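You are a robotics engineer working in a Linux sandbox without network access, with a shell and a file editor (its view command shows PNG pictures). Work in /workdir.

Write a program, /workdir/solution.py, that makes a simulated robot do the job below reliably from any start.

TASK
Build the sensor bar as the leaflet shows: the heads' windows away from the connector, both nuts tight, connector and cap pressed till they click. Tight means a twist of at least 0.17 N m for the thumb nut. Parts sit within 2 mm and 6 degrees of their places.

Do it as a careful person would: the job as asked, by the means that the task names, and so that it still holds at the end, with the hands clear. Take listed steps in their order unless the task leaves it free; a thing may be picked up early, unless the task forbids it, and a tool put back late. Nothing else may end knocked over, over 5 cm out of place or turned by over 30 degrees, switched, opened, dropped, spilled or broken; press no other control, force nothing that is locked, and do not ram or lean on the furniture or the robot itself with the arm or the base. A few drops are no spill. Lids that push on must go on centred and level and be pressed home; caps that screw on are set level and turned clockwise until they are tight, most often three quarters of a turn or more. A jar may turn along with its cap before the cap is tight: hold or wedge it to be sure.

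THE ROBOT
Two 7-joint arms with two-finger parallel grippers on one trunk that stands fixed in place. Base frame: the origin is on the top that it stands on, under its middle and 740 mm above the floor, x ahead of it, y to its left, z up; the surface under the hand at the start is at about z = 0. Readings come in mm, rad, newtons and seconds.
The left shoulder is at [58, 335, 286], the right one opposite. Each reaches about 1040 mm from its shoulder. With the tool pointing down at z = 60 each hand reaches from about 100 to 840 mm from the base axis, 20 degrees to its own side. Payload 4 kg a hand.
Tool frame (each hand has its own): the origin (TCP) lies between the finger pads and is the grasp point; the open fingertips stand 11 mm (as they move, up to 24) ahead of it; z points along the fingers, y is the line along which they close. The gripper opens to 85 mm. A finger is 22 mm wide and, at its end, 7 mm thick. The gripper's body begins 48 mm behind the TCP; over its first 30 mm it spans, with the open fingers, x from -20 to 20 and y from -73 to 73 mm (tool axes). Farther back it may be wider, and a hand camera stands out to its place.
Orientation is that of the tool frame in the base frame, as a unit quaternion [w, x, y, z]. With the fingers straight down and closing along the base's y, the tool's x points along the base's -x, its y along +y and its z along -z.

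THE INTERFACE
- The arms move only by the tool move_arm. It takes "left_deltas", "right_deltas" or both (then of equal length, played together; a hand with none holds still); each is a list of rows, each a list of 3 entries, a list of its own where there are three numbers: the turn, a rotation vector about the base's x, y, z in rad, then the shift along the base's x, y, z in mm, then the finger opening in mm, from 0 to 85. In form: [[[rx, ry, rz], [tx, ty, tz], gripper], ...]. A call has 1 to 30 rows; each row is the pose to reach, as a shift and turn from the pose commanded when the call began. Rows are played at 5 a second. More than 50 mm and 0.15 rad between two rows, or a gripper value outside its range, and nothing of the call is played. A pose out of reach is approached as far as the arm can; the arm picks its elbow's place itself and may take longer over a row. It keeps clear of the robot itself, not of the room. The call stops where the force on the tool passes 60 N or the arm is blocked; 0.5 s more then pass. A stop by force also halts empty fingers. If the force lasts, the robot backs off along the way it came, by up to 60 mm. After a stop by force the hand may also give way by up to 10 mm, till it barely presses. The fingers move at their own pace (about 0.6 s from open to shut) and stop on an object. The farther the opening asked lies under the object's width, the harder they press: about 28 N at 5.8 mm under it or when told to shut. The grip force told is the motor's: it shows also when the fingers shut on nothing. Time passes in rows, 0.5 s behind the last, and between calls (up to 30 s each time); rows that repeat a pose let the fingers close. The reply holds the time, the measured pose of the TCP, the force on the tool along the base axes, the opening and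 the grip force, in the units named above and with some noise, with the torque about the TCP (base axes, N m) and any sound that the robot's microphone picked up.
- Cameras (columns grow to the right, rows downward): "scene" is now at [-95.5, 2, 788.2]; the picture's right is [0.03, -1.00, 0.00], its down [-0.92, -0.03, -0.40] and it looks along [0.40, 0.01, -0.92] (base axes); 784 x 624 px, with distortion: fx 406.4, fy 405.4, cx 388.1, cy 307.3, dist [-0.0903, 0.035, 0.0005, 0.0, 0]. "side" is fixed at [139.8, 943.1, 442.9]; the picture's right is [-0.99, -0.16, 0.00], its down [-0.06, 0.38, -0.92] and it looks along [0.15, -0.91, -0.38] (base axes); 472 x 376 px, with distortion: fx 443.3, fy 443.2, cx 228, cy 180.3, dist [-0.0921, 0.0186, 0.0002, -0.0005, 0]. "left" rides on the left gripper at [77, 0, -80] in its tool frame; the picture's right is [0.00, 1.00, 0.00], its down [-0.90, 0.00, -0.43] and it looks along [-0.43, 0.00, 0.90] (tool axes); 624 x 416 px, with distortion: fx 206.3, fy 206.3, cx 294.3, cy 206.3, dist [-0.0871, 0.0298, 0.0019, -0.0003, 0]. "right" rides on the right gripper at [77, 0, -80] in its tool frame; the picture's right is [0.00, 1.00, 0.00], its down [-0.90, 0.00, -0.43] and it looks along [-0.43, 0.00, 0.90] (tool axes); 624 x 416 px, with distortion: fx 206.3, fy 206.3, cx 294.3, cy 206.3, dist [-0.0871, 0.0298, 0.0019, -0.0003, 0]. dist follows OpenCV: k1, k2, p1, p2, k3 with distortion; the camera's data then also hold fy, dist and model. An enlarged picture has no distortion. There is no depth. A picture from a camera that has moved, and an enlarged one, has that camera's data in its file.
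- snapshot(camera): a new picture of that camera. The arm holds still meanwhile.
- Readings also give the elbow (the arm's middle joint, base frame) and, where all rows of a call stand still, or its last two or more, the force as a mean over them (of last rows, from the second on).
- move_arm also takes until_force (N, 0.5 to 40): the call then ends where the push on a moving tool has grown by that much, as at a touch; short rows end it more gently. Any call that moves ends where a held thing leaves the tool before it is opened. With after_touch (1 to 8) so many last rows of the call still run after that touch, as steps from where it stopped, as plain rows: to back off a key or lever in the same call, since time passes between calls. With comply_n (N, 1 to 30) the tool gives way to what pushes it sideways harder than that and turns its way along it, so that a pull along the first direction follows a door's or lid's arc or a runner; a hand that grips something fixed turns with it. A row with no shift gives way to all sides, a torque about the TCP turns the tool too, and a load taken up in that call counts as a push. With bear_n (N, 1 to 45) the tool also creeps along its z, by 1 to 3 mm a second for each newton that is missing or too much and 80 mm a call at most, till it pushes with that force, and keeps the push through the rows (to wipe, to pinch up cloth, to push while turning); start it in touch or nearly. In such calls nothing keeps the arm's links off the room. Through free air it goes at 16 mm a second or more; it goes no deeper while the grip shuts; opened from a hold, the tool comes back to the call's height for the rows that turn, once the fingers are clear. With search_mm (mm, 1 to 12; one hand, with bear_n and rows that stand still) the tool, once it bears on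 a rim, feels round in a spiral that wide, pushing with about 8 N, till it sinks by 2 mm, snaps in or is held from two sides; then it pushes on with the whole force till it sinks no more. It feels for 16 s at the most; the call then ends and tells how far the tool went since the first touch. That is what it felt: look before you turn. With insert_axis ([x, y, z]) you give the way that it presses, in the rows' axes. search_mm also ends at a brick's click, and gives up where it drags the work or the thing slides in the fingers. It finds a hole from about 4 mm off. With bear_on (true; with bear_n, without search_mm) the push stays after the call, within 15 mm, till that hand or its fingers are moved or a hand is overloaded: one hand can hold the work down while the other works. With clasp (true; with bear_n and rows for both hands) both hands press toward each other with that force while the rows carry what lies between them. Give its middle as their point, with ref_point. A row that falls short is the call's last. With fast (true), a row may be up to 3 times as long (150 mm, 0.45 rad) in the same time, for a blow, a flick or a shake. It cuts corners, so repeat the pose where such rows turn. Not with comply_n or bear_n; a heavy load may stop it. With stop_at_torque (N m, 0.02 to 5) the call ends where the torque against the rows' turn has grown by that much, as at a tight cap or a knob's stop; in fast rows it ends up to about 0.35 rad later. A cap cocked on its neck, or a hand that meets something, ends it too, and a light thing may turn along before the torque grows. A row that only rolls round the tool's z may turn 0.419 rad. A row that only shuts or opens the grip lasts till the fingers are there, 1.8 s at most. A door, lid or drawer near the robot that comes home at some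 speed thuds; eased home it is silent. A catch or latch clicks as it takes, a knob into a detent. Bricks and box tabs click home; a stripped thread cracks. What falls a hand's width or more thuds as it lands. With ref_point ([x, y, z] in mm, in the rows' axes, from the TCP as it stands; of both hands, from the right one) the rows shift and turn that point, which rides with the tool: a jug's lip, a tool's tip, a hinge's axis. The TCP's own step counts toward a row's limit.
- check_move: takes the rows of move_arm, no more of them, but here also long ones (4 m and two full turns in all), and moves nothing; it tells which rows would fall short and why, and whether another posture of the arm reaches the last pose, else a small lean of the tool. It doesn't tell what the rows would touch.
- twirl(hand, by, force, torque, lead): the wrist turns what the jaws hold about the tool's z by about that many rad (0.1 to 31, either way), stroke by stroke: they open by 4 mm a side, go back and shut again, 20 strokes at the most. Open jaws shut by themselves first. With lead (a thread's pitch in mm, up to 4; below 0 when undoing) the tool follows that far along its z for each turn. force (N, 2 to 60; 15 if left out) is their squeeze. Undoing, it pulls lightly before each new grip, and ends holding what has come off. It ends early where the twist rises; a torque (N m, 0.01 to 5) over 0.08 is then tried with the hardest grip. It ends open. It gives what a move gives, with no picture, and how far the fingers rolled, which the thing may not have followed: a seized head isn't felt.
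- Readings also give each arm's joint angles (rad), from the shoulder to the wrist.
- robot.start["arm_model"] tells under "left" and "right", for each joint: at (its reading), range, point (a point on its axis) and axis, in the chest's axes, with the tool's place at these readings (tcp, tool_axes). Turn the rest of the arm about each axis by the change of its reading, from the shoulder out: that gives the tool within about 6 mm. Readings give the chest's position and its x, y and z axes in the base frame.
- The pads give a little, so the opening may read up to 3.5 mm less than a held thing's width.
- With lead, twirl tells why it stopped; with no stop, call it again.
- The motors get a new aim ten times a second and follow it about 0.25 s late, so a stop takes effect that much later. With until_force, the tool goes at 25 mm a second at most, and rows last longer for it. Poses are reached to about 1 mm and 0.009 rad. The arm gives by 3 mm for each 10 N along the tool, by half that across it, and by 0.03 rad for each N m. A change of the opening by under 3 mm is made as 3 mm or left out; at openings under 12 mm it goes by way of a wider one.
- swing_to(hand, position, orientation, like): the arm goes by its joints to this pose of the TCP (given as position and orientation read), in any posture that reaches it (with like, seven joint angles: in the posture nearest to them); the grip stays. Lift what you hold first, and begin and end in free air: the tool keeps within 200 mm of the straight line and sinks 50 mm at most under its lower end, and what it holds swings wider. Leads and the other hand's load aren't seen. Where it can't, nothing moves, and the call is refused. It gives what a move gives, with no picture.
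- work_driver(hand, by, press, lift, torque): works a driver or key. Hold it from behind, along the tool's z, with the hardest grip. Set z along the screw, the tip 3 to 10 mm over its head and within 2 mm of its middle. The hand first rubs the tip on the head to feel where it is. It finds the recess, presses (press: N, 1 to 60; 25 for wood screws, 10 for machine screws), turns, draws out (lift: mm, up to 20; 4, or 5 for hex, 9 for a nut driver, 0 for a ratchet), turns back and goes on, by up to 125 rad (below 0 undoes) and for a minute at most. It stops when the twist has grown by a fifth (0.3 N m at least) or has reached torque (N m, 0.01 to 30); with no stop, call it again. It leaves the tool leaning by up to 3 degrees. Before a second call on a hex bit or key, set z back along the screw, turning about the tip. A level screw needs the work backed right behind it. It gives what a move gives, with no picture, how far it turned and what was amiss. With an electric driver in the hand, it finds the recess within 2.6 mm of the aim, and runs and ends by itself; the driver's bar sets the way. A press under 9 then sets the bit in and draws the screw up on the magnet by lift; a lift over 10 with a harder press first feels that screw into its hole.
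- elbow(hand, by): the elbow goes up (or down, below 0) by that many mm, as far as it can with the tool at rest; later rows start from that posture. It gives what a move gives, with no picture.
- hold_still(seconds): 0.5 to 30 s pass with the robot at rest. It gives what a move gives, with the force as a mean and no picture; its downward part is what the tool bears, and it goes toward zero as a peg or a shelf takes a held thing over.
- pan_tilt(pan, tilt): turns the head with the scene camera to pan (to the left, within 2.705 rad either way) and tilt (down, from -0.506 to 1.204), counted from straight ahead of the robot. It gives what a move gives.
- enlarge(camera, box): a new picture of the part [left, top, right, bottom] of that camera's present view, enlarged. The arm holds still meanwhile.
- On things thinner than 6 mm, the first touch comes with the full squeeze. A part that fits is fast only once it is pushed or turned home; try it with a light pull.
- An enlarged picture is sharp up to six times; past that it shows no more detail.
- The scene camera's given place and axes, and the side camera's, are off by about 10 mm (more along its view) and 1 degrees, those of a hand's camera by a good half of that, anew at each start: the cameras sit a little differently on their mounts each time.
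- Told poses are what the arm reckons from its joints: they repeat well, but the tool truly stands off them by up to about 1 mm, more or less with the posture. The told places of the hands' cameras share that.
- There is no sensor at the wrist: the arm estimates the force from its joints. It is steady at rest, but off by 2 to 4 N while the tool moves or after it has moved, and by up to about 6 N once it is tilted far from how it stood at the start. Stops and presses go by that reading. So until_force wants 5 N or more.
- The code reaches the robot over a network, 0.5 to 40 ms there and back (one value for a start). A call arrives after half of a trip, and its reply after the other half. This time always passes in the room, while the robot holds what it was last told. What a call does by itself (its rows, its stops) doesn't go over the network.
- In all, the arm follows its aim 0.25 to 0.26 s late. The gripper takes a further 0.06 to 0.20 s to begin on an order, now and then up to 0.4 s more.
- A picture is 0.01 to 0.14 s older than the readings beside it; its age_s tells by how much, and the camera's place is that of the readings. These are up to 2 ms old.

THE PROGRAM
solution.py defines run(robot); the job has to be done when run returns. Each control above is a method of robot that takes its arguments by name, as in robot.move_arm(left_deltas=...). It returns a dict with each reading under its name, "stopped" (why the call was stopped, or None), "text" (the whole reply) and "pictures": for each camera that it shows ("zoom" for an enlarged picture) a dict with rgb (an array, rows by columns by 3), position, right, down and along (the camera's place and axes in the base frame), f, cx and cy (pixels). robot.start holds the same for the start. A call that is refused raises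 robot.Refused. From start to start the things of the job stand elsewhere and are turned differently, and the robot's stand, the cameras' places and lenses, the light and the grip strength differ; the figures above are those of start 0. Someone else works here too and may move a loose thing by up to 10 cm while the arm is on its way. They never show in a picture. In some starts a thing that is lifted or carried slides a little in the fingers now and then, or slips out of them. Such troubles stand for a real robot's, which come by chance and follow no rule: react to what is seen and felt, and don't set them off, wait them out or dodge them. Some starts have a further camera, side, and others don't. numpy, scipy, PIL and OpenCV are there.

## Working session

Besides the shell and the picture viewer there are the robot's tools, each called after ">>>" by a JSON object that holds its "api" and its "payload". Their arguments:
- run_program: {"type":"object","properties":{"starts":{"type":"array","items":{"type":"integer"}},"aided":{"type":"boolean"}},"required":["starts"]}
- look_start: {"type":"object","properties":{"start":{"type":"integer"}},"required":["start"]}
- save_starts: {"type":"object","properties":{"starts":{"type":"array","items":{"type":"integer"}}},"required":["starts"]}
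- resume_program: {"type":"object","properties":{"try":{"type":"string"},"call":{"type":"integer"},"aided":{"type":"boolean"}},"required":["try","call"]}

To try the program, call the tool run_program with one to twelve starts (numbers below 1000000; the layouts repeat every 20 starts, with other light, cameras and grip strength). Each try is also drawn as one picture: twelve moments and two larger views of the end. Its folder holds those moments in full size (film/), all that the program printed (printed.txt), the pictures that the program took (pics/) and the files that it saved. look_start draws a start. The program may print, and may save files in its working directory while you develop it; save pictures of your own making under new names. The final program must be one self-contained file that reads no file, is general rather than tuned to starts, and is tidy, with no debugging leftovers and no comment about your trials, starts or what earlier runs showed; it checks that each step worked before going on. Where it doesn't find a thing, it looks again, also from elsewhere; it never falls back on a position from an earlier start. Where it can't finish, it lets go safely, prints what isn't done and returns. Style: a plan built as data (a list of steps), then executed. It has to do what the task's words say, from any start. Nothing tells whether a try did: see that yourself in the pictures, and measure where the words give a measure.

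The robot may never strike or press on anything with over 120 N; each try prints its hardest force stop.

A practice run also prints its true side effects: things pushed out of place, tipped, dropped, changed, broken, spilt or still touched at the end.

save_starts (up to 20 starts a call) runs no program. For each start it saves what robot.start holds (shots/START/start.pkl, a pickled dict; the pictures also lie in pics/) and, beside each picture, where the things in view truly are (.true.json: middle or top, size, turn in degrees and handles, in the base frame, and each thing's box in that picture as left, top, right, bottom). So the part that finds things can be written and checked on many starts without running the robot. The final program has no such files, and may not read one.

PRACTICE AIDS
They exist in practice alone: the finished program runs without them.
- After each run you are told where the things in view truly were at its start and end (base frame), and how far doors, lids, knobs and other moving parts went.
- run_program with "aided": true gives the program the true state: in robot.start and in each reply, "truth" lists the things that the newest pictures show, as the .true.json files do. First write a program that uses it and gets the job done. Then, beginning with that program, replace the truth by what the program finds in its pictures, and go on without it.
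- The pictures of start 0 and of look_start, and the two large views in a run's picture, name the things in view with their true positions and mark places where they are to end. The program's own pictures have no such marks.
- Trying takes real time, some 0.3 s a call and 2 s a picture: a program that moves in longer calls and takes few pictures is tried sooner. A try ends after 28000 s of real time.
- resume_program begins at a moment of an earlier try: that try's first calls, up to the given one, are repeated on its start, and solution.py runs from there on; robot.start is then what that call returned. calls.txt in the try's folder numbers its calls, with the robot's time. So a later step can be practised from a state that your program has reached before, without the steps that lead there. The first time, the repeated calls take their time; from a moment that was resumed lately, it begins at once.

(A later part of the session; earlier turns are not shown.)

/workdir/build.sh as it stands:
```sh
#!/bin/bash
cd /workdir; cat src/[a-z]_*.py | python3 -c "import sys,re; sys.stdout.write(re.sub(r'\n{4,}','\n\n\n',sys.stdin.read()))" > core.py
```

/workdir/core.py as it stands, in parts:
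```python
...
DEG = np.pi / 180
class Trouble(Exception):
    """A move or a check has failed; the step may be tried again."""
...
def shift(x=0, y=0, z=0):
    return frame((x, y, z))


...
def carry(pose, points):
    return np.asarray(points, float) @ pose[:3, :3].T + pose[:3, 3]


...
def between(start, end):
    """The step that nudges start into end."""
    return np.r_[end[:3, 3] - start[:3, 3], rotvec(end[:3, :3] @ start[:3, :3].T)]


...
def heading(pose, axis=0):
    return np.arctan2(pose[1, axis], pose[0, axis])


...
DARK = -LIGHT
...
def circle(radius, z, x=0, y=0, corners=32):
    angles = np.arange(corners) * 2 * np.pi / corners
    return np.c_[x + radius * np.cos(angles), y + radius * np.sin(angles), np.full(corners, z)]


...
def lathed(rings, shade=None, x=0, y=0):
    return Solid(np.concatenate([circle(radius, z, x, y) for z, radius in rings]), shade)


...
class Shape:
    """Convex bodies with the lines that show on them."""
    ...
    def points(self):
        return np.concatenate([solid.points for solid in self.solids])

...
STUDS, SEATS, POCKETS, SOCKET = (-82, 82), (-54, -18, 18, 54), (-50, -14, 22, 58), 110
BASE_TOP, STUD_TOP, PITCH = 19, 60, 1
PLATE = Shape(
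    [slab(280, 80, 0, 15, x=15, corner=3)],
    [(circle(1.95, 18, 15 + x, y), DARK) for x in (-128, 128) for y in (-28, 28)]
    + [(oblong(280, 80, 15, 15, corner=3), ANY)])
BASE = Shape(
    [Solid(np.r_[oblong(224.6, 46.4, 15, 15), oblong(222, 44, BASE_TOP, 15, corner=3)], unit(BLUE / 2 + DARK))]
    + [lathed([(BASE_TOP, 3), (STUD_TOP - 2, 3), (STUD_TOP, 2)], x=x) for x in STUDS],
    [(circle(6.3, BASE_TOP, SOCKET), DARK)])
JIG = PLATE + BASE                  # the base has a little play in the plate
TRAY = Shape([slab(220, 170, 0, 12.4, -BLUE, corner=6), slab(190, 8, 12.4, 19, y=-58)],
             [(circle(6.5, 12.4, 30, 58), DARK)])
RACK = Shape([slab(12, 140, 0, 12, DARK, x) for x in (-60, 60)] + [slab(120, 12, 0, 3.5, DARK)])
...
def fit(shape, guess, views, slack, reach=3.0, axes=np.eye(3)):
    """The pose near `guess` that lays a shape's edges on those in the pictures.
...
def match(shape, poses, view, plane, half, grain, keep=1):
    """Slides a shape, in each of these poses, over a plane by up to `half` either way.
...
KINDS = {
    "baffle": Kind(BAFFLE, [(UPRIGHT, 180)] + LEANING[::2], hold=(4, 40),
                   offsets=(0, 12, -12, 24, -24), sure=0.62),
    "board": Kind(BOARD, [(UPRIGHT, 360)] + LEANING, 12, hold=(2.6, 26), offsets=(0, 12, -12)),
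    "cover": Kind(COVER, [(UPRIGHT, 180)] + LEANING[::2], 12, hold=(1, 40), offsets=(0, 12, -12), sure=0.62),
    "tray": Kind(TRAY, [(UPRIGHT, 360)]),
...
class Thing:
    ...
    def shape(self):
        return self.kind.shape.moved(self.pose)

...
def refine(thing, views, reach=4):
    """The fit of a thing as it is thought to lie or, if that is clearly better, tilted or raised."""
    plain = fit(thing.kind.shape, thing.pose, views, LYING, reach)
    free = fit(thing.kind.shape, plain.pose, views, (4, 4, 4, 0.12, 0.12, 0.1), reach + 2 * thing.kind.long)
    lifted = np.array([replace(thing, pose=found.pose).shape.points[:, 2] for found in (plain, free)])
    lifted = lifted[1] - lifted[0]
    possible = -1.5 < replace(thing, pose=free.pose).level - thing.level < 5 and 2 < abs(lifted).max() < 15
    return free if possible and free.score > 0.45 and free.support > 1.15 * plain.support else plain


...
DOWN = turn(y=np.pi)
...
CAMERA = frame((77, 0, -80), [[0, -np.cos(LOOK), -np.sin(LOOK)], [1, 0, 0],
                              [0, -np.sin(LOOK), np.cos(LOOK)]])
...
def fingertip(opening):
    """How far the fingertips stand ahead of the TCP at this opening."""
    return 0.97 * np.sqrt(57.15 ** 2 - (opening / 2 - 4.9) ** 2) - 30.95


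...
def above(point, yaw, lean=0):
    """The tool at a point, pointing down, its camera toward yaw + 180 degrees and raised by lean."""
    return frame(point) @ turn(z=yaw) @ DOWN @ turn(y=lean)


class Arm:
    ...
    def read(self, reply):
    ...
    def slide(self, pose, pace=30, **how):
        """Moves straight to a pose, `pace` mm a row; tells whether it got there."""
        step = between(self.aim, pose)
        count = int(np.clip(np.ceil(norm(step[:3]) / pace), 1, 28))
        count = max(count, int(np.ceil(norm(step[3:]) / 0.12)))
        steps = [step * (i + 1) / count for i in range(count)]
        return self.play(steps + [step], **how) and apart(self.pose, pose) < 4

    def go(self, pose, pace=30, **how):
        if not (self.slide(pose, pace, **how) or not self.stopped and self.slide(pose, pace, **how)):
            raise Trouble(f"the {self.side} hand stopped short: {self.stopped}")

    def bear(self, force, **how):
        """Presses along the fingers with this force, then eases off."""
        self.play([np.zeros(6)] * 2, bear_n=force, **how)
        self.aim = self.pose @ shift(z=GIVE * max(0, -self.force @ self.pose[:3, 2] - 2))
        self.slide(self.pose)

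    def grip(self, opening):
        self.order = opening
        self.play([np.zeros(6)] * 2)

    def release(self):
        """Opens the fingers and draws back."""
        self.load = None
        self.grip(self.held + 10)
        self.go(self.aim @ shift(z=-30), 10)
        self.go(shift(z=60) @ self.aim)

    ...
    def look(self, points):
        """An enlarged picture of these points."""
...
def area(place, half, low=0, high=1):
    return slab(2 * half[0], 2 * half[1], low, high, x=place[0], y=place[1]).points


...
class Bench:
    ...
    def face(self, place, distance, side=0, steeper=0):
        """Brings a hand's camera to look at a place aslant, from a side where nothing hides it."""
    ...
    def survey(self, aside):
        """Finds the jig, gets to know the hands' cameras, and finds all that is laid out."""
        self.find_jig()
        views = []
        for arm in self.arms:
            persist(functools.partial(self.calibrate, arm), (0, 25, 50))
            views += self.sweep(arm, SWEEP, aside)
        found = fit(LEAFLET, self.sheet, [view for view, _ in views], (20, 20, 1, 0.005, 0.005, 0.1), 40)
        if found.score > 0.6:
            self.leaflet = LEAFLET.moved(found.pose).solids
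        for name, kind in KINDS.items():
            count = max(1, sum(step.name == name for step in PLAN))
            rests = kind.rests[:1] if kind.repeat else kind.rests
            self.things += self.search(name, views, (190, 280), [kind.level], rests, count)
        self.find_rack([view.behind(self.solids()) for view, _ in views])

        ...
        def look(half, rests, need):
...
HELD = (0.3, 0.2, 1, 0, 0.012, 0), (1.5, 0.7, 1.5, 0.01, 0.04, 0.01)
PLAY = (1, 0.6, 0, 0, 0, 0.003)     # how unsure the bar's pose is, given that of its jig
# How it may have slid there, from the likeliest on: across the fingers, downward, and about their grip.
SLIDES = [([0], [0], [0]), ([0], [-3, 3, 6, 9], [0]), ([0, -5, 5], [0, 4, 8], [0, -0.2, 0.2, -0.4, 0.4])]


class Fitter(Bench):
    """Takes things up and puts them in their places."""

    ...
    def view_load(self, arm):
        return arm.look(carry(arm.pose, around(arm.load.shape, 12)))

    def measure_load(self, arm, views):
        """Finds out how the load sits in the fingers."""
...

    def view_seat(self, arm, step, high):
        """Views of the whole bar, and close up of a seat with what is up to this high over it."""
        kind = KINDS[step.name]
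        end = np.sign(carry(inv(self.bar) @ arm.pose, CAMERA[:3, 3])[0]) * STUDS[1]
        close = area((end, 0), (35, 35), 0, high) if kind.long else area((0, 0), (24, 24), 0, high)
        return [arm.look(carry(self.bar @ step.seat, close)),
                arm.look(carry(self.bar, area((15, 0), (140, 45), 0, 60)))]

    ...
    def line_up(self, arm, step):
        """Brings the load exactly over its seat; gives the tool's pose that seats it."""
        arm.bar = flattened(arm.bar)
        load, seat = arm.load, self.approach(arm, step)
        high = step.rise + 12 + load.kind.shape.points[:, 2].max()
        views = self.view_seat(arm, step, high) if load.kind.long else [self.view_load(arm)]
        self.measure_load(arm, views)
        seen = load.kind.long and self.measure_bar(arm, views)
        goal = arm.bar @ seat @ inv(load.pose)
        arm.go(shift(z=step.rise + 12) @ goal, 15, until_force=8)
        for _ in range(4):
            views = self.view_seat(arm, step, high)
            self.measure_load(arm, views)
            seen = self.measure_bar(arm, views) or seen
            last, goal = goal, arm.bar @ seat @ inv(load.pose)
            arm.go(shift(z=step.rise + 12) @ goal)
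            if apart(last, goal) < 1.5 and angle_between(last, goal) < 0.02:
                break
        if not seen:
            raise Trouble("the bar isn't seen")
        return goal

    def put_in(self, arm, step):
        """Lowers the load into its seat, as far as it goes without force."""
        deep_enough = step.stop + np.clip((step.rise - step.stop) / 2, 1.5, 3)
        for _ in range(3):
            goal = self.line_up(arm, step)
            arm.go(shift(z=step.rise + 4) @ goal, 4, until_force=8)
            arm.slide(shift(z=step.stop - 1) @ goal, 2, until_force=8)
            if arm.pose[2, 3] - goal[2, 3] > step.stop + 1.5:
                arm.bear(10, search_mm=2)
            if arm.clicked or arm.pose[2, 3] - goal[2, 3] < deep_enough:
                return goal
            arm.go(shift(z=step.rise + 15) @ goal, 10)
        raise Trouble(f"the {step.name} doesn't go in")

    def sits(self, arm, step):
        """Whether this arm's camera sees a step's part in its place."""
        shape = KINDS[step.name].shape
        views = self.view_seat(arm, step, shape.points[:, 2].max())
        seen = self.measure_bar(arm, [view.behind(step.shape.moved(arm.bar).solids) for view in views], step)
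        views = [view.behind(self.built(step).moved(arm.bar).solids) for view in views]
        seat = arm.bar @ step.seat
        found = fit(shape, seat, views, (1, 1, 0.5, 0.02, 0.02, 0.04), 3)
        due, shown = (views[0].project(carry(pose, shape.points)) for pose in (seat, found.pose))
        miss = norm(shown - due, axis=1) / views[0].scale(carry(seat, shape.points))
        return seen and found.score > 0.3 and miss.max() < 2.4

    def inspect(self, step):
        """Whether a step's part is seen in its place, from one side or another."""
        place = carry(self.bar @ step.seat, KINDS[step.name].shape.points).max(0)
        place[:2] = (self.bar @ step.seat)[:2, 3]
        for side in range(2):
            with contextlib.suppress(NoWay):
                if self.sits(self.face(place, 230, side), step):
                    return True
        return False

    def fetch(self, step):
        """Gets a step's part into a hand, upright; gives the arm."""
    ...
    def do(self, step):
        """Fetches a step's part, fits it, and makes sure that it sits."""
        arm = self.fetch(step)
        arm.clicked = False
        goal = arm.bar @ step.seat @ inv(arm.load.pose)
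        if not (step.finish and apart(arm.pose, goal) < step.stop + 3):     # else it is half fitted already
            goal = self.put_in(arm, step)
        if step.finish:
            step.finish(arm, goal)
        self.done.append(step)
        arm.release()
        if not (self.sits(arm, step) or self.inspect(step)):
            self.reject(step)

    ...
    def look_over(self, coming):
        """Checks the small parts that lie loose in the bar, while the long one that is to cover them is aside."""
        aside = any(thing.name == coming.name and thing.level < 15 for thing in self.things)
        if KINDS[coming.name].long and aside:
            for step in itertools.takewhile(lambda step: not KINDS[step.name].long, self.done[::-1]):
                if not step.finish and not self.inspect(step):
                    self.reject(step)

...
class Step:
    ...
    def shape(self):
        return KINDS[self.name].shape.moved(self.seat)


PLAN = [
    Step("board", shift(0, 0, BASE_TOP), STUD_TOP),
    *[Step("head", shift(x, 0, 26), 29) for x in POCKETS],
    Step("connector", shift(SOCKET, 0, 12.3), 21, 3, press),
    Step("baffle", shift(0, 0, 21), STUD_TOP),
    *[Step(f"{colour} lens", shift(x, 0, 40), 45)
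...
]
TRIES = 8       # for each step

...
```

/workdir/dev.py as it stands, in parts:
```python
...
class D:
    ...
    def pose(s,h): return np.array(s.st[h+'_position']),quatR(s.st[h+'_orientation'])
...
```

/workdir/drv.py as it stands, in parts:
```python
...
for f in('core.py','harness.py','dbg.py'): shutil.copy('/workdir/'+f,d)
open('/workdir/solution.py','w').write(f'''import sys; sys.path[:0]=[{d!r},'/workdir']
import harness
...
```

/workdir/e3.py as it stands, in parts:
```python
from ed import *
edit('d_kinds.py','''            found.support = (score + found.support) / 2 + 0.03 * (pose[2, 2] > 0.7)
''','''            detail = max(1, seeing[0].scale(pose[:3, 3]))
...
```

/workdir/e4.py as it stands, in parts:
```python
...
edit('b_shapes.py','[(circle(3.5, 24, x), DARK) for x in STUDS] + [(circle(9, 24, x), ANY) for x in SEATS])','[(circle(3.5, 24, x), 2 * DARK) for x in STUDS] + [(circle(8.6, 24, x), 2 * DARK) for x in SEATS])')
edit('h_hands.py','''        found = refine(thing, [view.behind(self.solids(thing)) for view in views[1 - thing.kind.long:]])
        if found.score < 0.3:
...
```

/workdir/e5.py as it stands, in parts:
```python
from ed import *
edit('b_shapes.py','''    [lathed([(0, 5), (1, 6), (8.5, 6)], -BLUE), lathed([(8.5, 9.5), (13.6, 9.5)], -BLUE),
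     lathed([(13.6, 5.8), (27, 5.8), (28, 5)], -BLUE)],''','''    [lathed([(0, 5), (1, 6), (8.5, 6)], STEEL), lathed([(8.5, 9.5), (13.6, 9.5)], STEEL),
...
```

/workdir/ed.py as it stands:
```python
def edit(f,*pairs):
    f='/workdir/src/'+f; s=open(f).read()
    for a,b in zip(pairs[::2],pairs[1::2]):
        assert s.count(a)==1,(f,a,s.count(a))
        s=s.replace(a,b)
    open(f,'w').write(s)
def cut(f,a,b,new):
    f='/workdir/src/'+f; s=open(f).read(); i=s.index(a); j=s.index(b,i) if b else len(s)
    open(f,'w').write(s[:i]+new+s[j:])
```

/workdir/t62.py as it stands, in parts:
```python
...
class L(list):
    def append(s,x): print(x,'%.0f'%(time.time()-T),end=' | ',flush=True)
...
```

View /workdir/v/s.png

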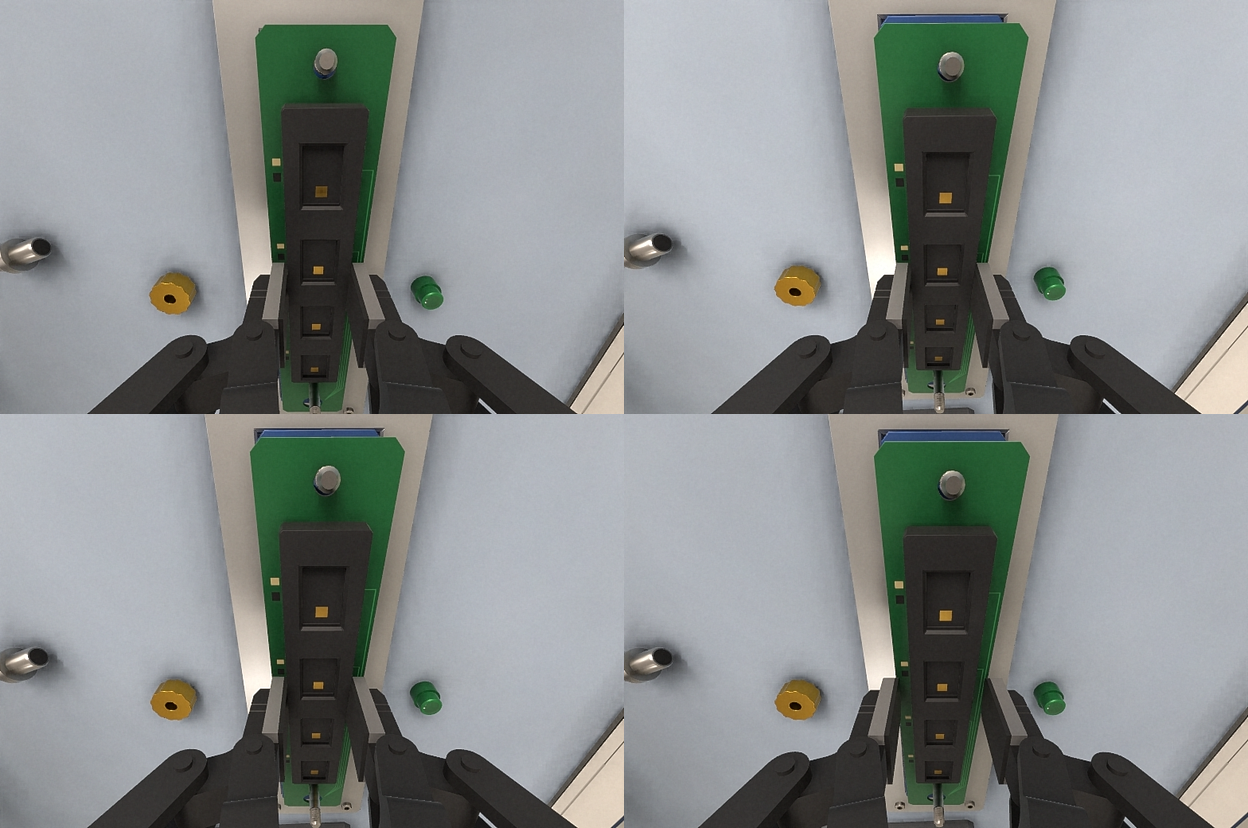

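```bash
cd /workdir; cp -r src src_old9; python - <<'E'
from ed import *
edit('b_shapes.py',
'''JIG = PLATE + BASE                  # the base has a little play in the plate
''','''JIG = PLATE + BASE                  # the base has a little play in the plate
STUD_TIP = Shape([lathed([(STUD_TOP - 1, 3), (STUD_TOP, 1.8)])], [(circle(1.8, STUD_TOP), DARK)])
''')
edit('d_kinds.py',
'''    """The fit of a thing as it is thought to lie or, if that is clearly better, tilted or raised."""''',
'''    """The fit of a thing as it is thought to lie or, if that is clearly better, tilted."""''',
'''    possible = -1.5 < replace(thing, pose=free.pose).level - thing.level < 5 and 2 < abs(lifted).max() < 15
    return free if possible and free.score > 0.45 and free.support > 1.15 * plain.support else plain''',
'''    possible = -1.5 < replace(thing, pose=free.pose).level - thing.level < 5 and abs(lifted).max() < 15
    better = free.score > 0.45 and free.support > 1.15 * plain.support
    return free if possible and better and np.ptp(lifted) > 2 else plain''')
edit('h_hands.py',
'''    def view_seat(self, arm, step, high):
        """Views of the whole bar, and close up of a seat with what is up to this high over it."""
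        kind = KINDS[step.name]
        end = np.sign(carry(inv(self.bar) @ arm.pose, CAMERA[:3, 3])[0]) * STUDS[1]
        close = area((end, 0), (35, 35), 0, high) if kind.long else area((0, 0), (24, 24), 0, high)
''','''    def near_stud(self, arm):
        """The place along the bar of the stud that is on the camera's side."""
        return np.sign(carry(inv(self.bar) @ arm.pose, CAMERA[:3, 3])[0]) * STUDS[1]

    def view_seat(self, arm, step, high):
        """Views of the whole bar, and close up of a seat with what is up to this high over it."""
        along, half = (self.near_stud(arm), 35) if KINDS[step.name].long else (0, 24)
        close = area((along, 0), (half, half), 0, high)
''',
'''            raise Trouble("the bar isn't seen")
        return goal
''','''            raise Trouble("the bar isn't seen")
        return self.sight_stud(arm, step, seat) if load.kind.long else goal

    def sight_stud(self, arm, step, seat):
        """Centres a long load on the stud that shows through its hole; gives the tool's pose that seats it."""
        load, holes = arm.load, [(x, 0, 0) for x in STUDS]
        goal = arm.bar @ seat @ inv(load.pose)
        for _ in range(5):
            arm.go(shift(z=step.rise + 5) @ goal, 4, until_force=8)
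            stud = arm.bar @ shift(self.near_stud(arm))
            view = arm.look(carry(stud, area((0, 0), (9, 9), STUD_TOP, STUD_TOP + 30)))
            rough = match(STUD_TIP, [stud], view, stud @ shift(z=STUD_TOP), (2.5, 2.5), 0.2)[0][1]
            tip = fit(STUD_TIP, rough, [view], LEVEL, 0.6)
            if tip.score > 0.45:
                arm.bar = tip.pose @ inv(stud) @ arm.bar
            held = fit(load.kind.shape, view.tool @ load.pose, [view], LEVEL, 1)
            if held.score > 0.45:
                load.pose = inv(view.tool) @ held.pose
            arm.aim, goal = view.tool, arm.bar @ seat @ inv(load.pose)
            misses = carry(view.tool @ load.pose, holes) - carry(arm.bar @ seat, holes)
            if norm(misses[:, :2], axis=1).max() < 0.25:
                break
        return goal

    def high_end(self, arm, limit):
        """Which end of a long load is raised by more than this angle: 1 or -1 along the bar, else 0."""
        self.measure_load(arm, [self.view_load(arm)])
        pitch = -(inv(arm.bar) @ arm.pose @ arm.load.pose)[0, 2]
        return np.sign(pitch) * (abs(pitch) > limit)

    def catches(self, arm, step, goal):
        """Lowers a long load just over the studs' tips; tells whether an end has caught on one."""
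        arm.slide(shift(z=step.rise - 4.5) @ goal, 2, until_force=8)
        return self.high_end(arm, 1.5 * DEG) != 0

    def unwedge(self, arm, step, end):
        """Presses down the high end of a long part that has wedged on the studs."""
        top = step.shape.points[:, 2].max()
        spot = above(carry(arm.bar, (60 * end, 0, top + fingertip(14))), heading(DOWN @ arm.pose))
        arm.grip(14)
        arm.go(shift(z=step.rise + 15) @ spot, until_force=8)
        arm.slide(shift(z=1) @ spot, 2, until_force=20)
        arm.go(shift(z=90) @ spot)
''',
'''        """Lowers the load into its seat, as far as it goes without force."""
        deep_enough = step.stop + np.clip((step.rise - step.stop) / 2, 1.5, 3)
        for _ in range(3):
            goal = self.line_up(arm, step)
            arm.go(shift(z=step.rise + 4) @ goal, 4, until_force=8)
            arm.slide(shift(z=step.stop - 1) @ goal, 2, until_force=8)
            if arm.pose[2, 3] - goal[2, 3] > step.stop + 1.5:
                arm.bear(10, search_mm=2)
            if arm.clicked or arm.pose[2, 3] - goal[2, 3] < deep_enough:
                return goal
            arm.go(shift(z=step.rise + 15) @ goal, 10)
''','''        """Lowers the load into its seat, as far as it goes without force.

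        A long one that has wedged on the studs would lift the bar's base, so it stays there.
        """
        long, deep_enough = arm.load.kind.long, step.stop + np.clip((step.rise - step.stop) / 2, 1.5, 3)
        for wary in (long, long, False):
            goal = self.line_up(arm, step)
            if not long:
                arm.go(shift(z=step.rise + 4) @ goal, 4, until_force=8)
            if not (wary and self.catches(arm, step, goal)):
                arm.slide(shift(z=step.stop - 1) @ goal, 2, until_force=8)
                if arm.pose[2, 3] - goal[2, 3] > step.stop + 1.5:
                    arm.bear(10, search_mm=2)
                gap = arm.pose[2, 3] - goal[2, 3]
                if arm.clicked or gap < deep_enough or long and gap < step.rise - 6 and self.high_end(arm, WEDGED):
                    return goal
            arm.go(shift(z=step.rise + 15) @ goal, 10)
''',
'''    def sits(self, arm, step):
        """Whether this arm's camera sees a step's part in its place."""''',
'''    def sits(self, arm, step, leeway=2.4):
        """Whether this arm's camera sees a step's part within so many mm of its place."""''',
'''miss.max() < 2.4''','''miss.max() < leeway''',
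'''    def inspect(self, step):''','''    def inspect(self, step, leeway=2.4):''',
'''self.face(place, 230, side), step):''','''self.face(place, 230, side), step, leeway):''',
'''not step.finish and not self.inspect(step):''','''not step.finish and not self.inspect(step, 4):''',
'''        self.done.append(step)
        arm.release()
''','''        raised = arm.load.kind.long and arm.pose[2, 3] - goal[2, 3] > 3 and self.high_end(arm, WEDGED)
        self.done.append(step)
        arm.release()
        if raised:
            self.unwedge(arm, step, raised)
''',
'''PLAY = (1, 0.6, 0, 0, 0, 0.003)     # how unsure the bar's pose is, given that of its jig
# How it may have slid there, from the likeliest on: across the fingers, downward, and about their grip.
SLIDES = [([0], [0], [0]), ([0], [-3, 3, 6, 9], [0]), ([0, -5, 5], [0, 4, 8], [0, -0.2, 0.2, -0.4, 0.4])]
''','''# How it may have slid there, from the likeliest on: across the fingers, downward, and about their grip.
SLIDES = [([0], [0], [0]), ([0], [-3, 3, 6, 9], [0]), ([0, -5, 5], [0, 4, 8], [0, -0.2, 0.2, -0.4, 0.4])]
PLAY = (1, 0.6, 0, 0, 0, 0.003)     # how unsure the bar's pose is, given that of its jig
LEVEL = (1, 1, 0, 0, 0, 0)          # the same for a thing that can only be off sideways
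WEDGED = 2.5 * DEG                  # the pitch from which a long part may stick on the studs
''')
E
./build.sh; awk 'length>115' core.py; sed -n 1,60p src/a_head.py | grep -n "def heading" -A6; grep -n "def heading" -A4 src/a_head.py; grep -n "^DOWN" src/*.py; grep -n "def above" -B3 -A3 src/e_arm.py
```

```text
91:def heading(pose, axis=0):
92-    return np.arctan2(pose[1, axis], pose[0, axis])
93-
94-
95-def flattened(pose):
src/e_arm.py:4:DOWN = turn(y=np.pi)
52-        np.linspace(a, b, int((b - a) / 25) + 2) for a, b in zip(low, high)))))
53-
54-
55:def above(point, yaw, lean=0):
56-    """The tool at a point, pointing down, its camera toward yaw + 180 degrees and raised by lean."""
57-    return frame(point) @ turn(z=yaw) @ DOWN @ turn(y=lean)
58-
```

```bash
cd /workdir; python - <<'E'
from ed import *
edit('h_hands.py','heading(DOWN @ arm.pose))\n        arm.grip(14)','heading(arm.pose @ DOWN))\n        arm.grip(14)')
E
./build.sh; cat > mkprobe.py <<'E'
import sys
s=open('core.py').read()
s=s.replace('''            if norm(misses[:, :2], axis=1).max() < 0.25:''','''            print("  sight tip %.2f"%tip.score, np.round(between(stud,tip.pose)[:2],2), "held %.2f"%held.score, np.round(misses.ravel()-np.tile((0,0,step.rise+5),2),2))
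            if norm(misses[:, :2], axis=1).max() < 0.25:''')
s=s.replace('''        return np.sign(pitch) * (abs(pitch) > limit)''','''        print("  pitch %.2f"%(pitch/DEG), "z %.1f"%(arm.pose@arm.load.pose)[2,3])
        return np.sign(pitch) * (abs(pitch) > limit)''')
s=s.replace('''                if arm.pose[2, 3] - goal[2, 3] > step.stop + 1.5:
''','''                if long: print("  down", np.round(between(goal,arm.pose)*(1,1,1,100,100,100),2), arm.force)
                if arm.pose[2, 3] - goal[2, 3] > step.stop + 1.5:
''')
s=s.replace('''        return self.high_end(arm, 1.5 * DEG) != 0''','''        print("  tips", np.round(between(goal,arm.pose)*(1,1,1,100,100,100),2), arm.force, bool(arm.stopped))
        return self.high_end(arm, 1.5 * DEG) != 0''')
if len(sys.argv)>1: s=s.replace('TRIES = 8 ','del PLAN[%s:]\nTRIES = 2 '%sys.argv[1]).replace('for name, kind in KINDS.items():','for name, kind in list(KINDS.items())[:4]:')
open('solution.py','w').write(s)
E
python mkprobe.py 1; python -c "import solution"
```

```text
(no output)
```

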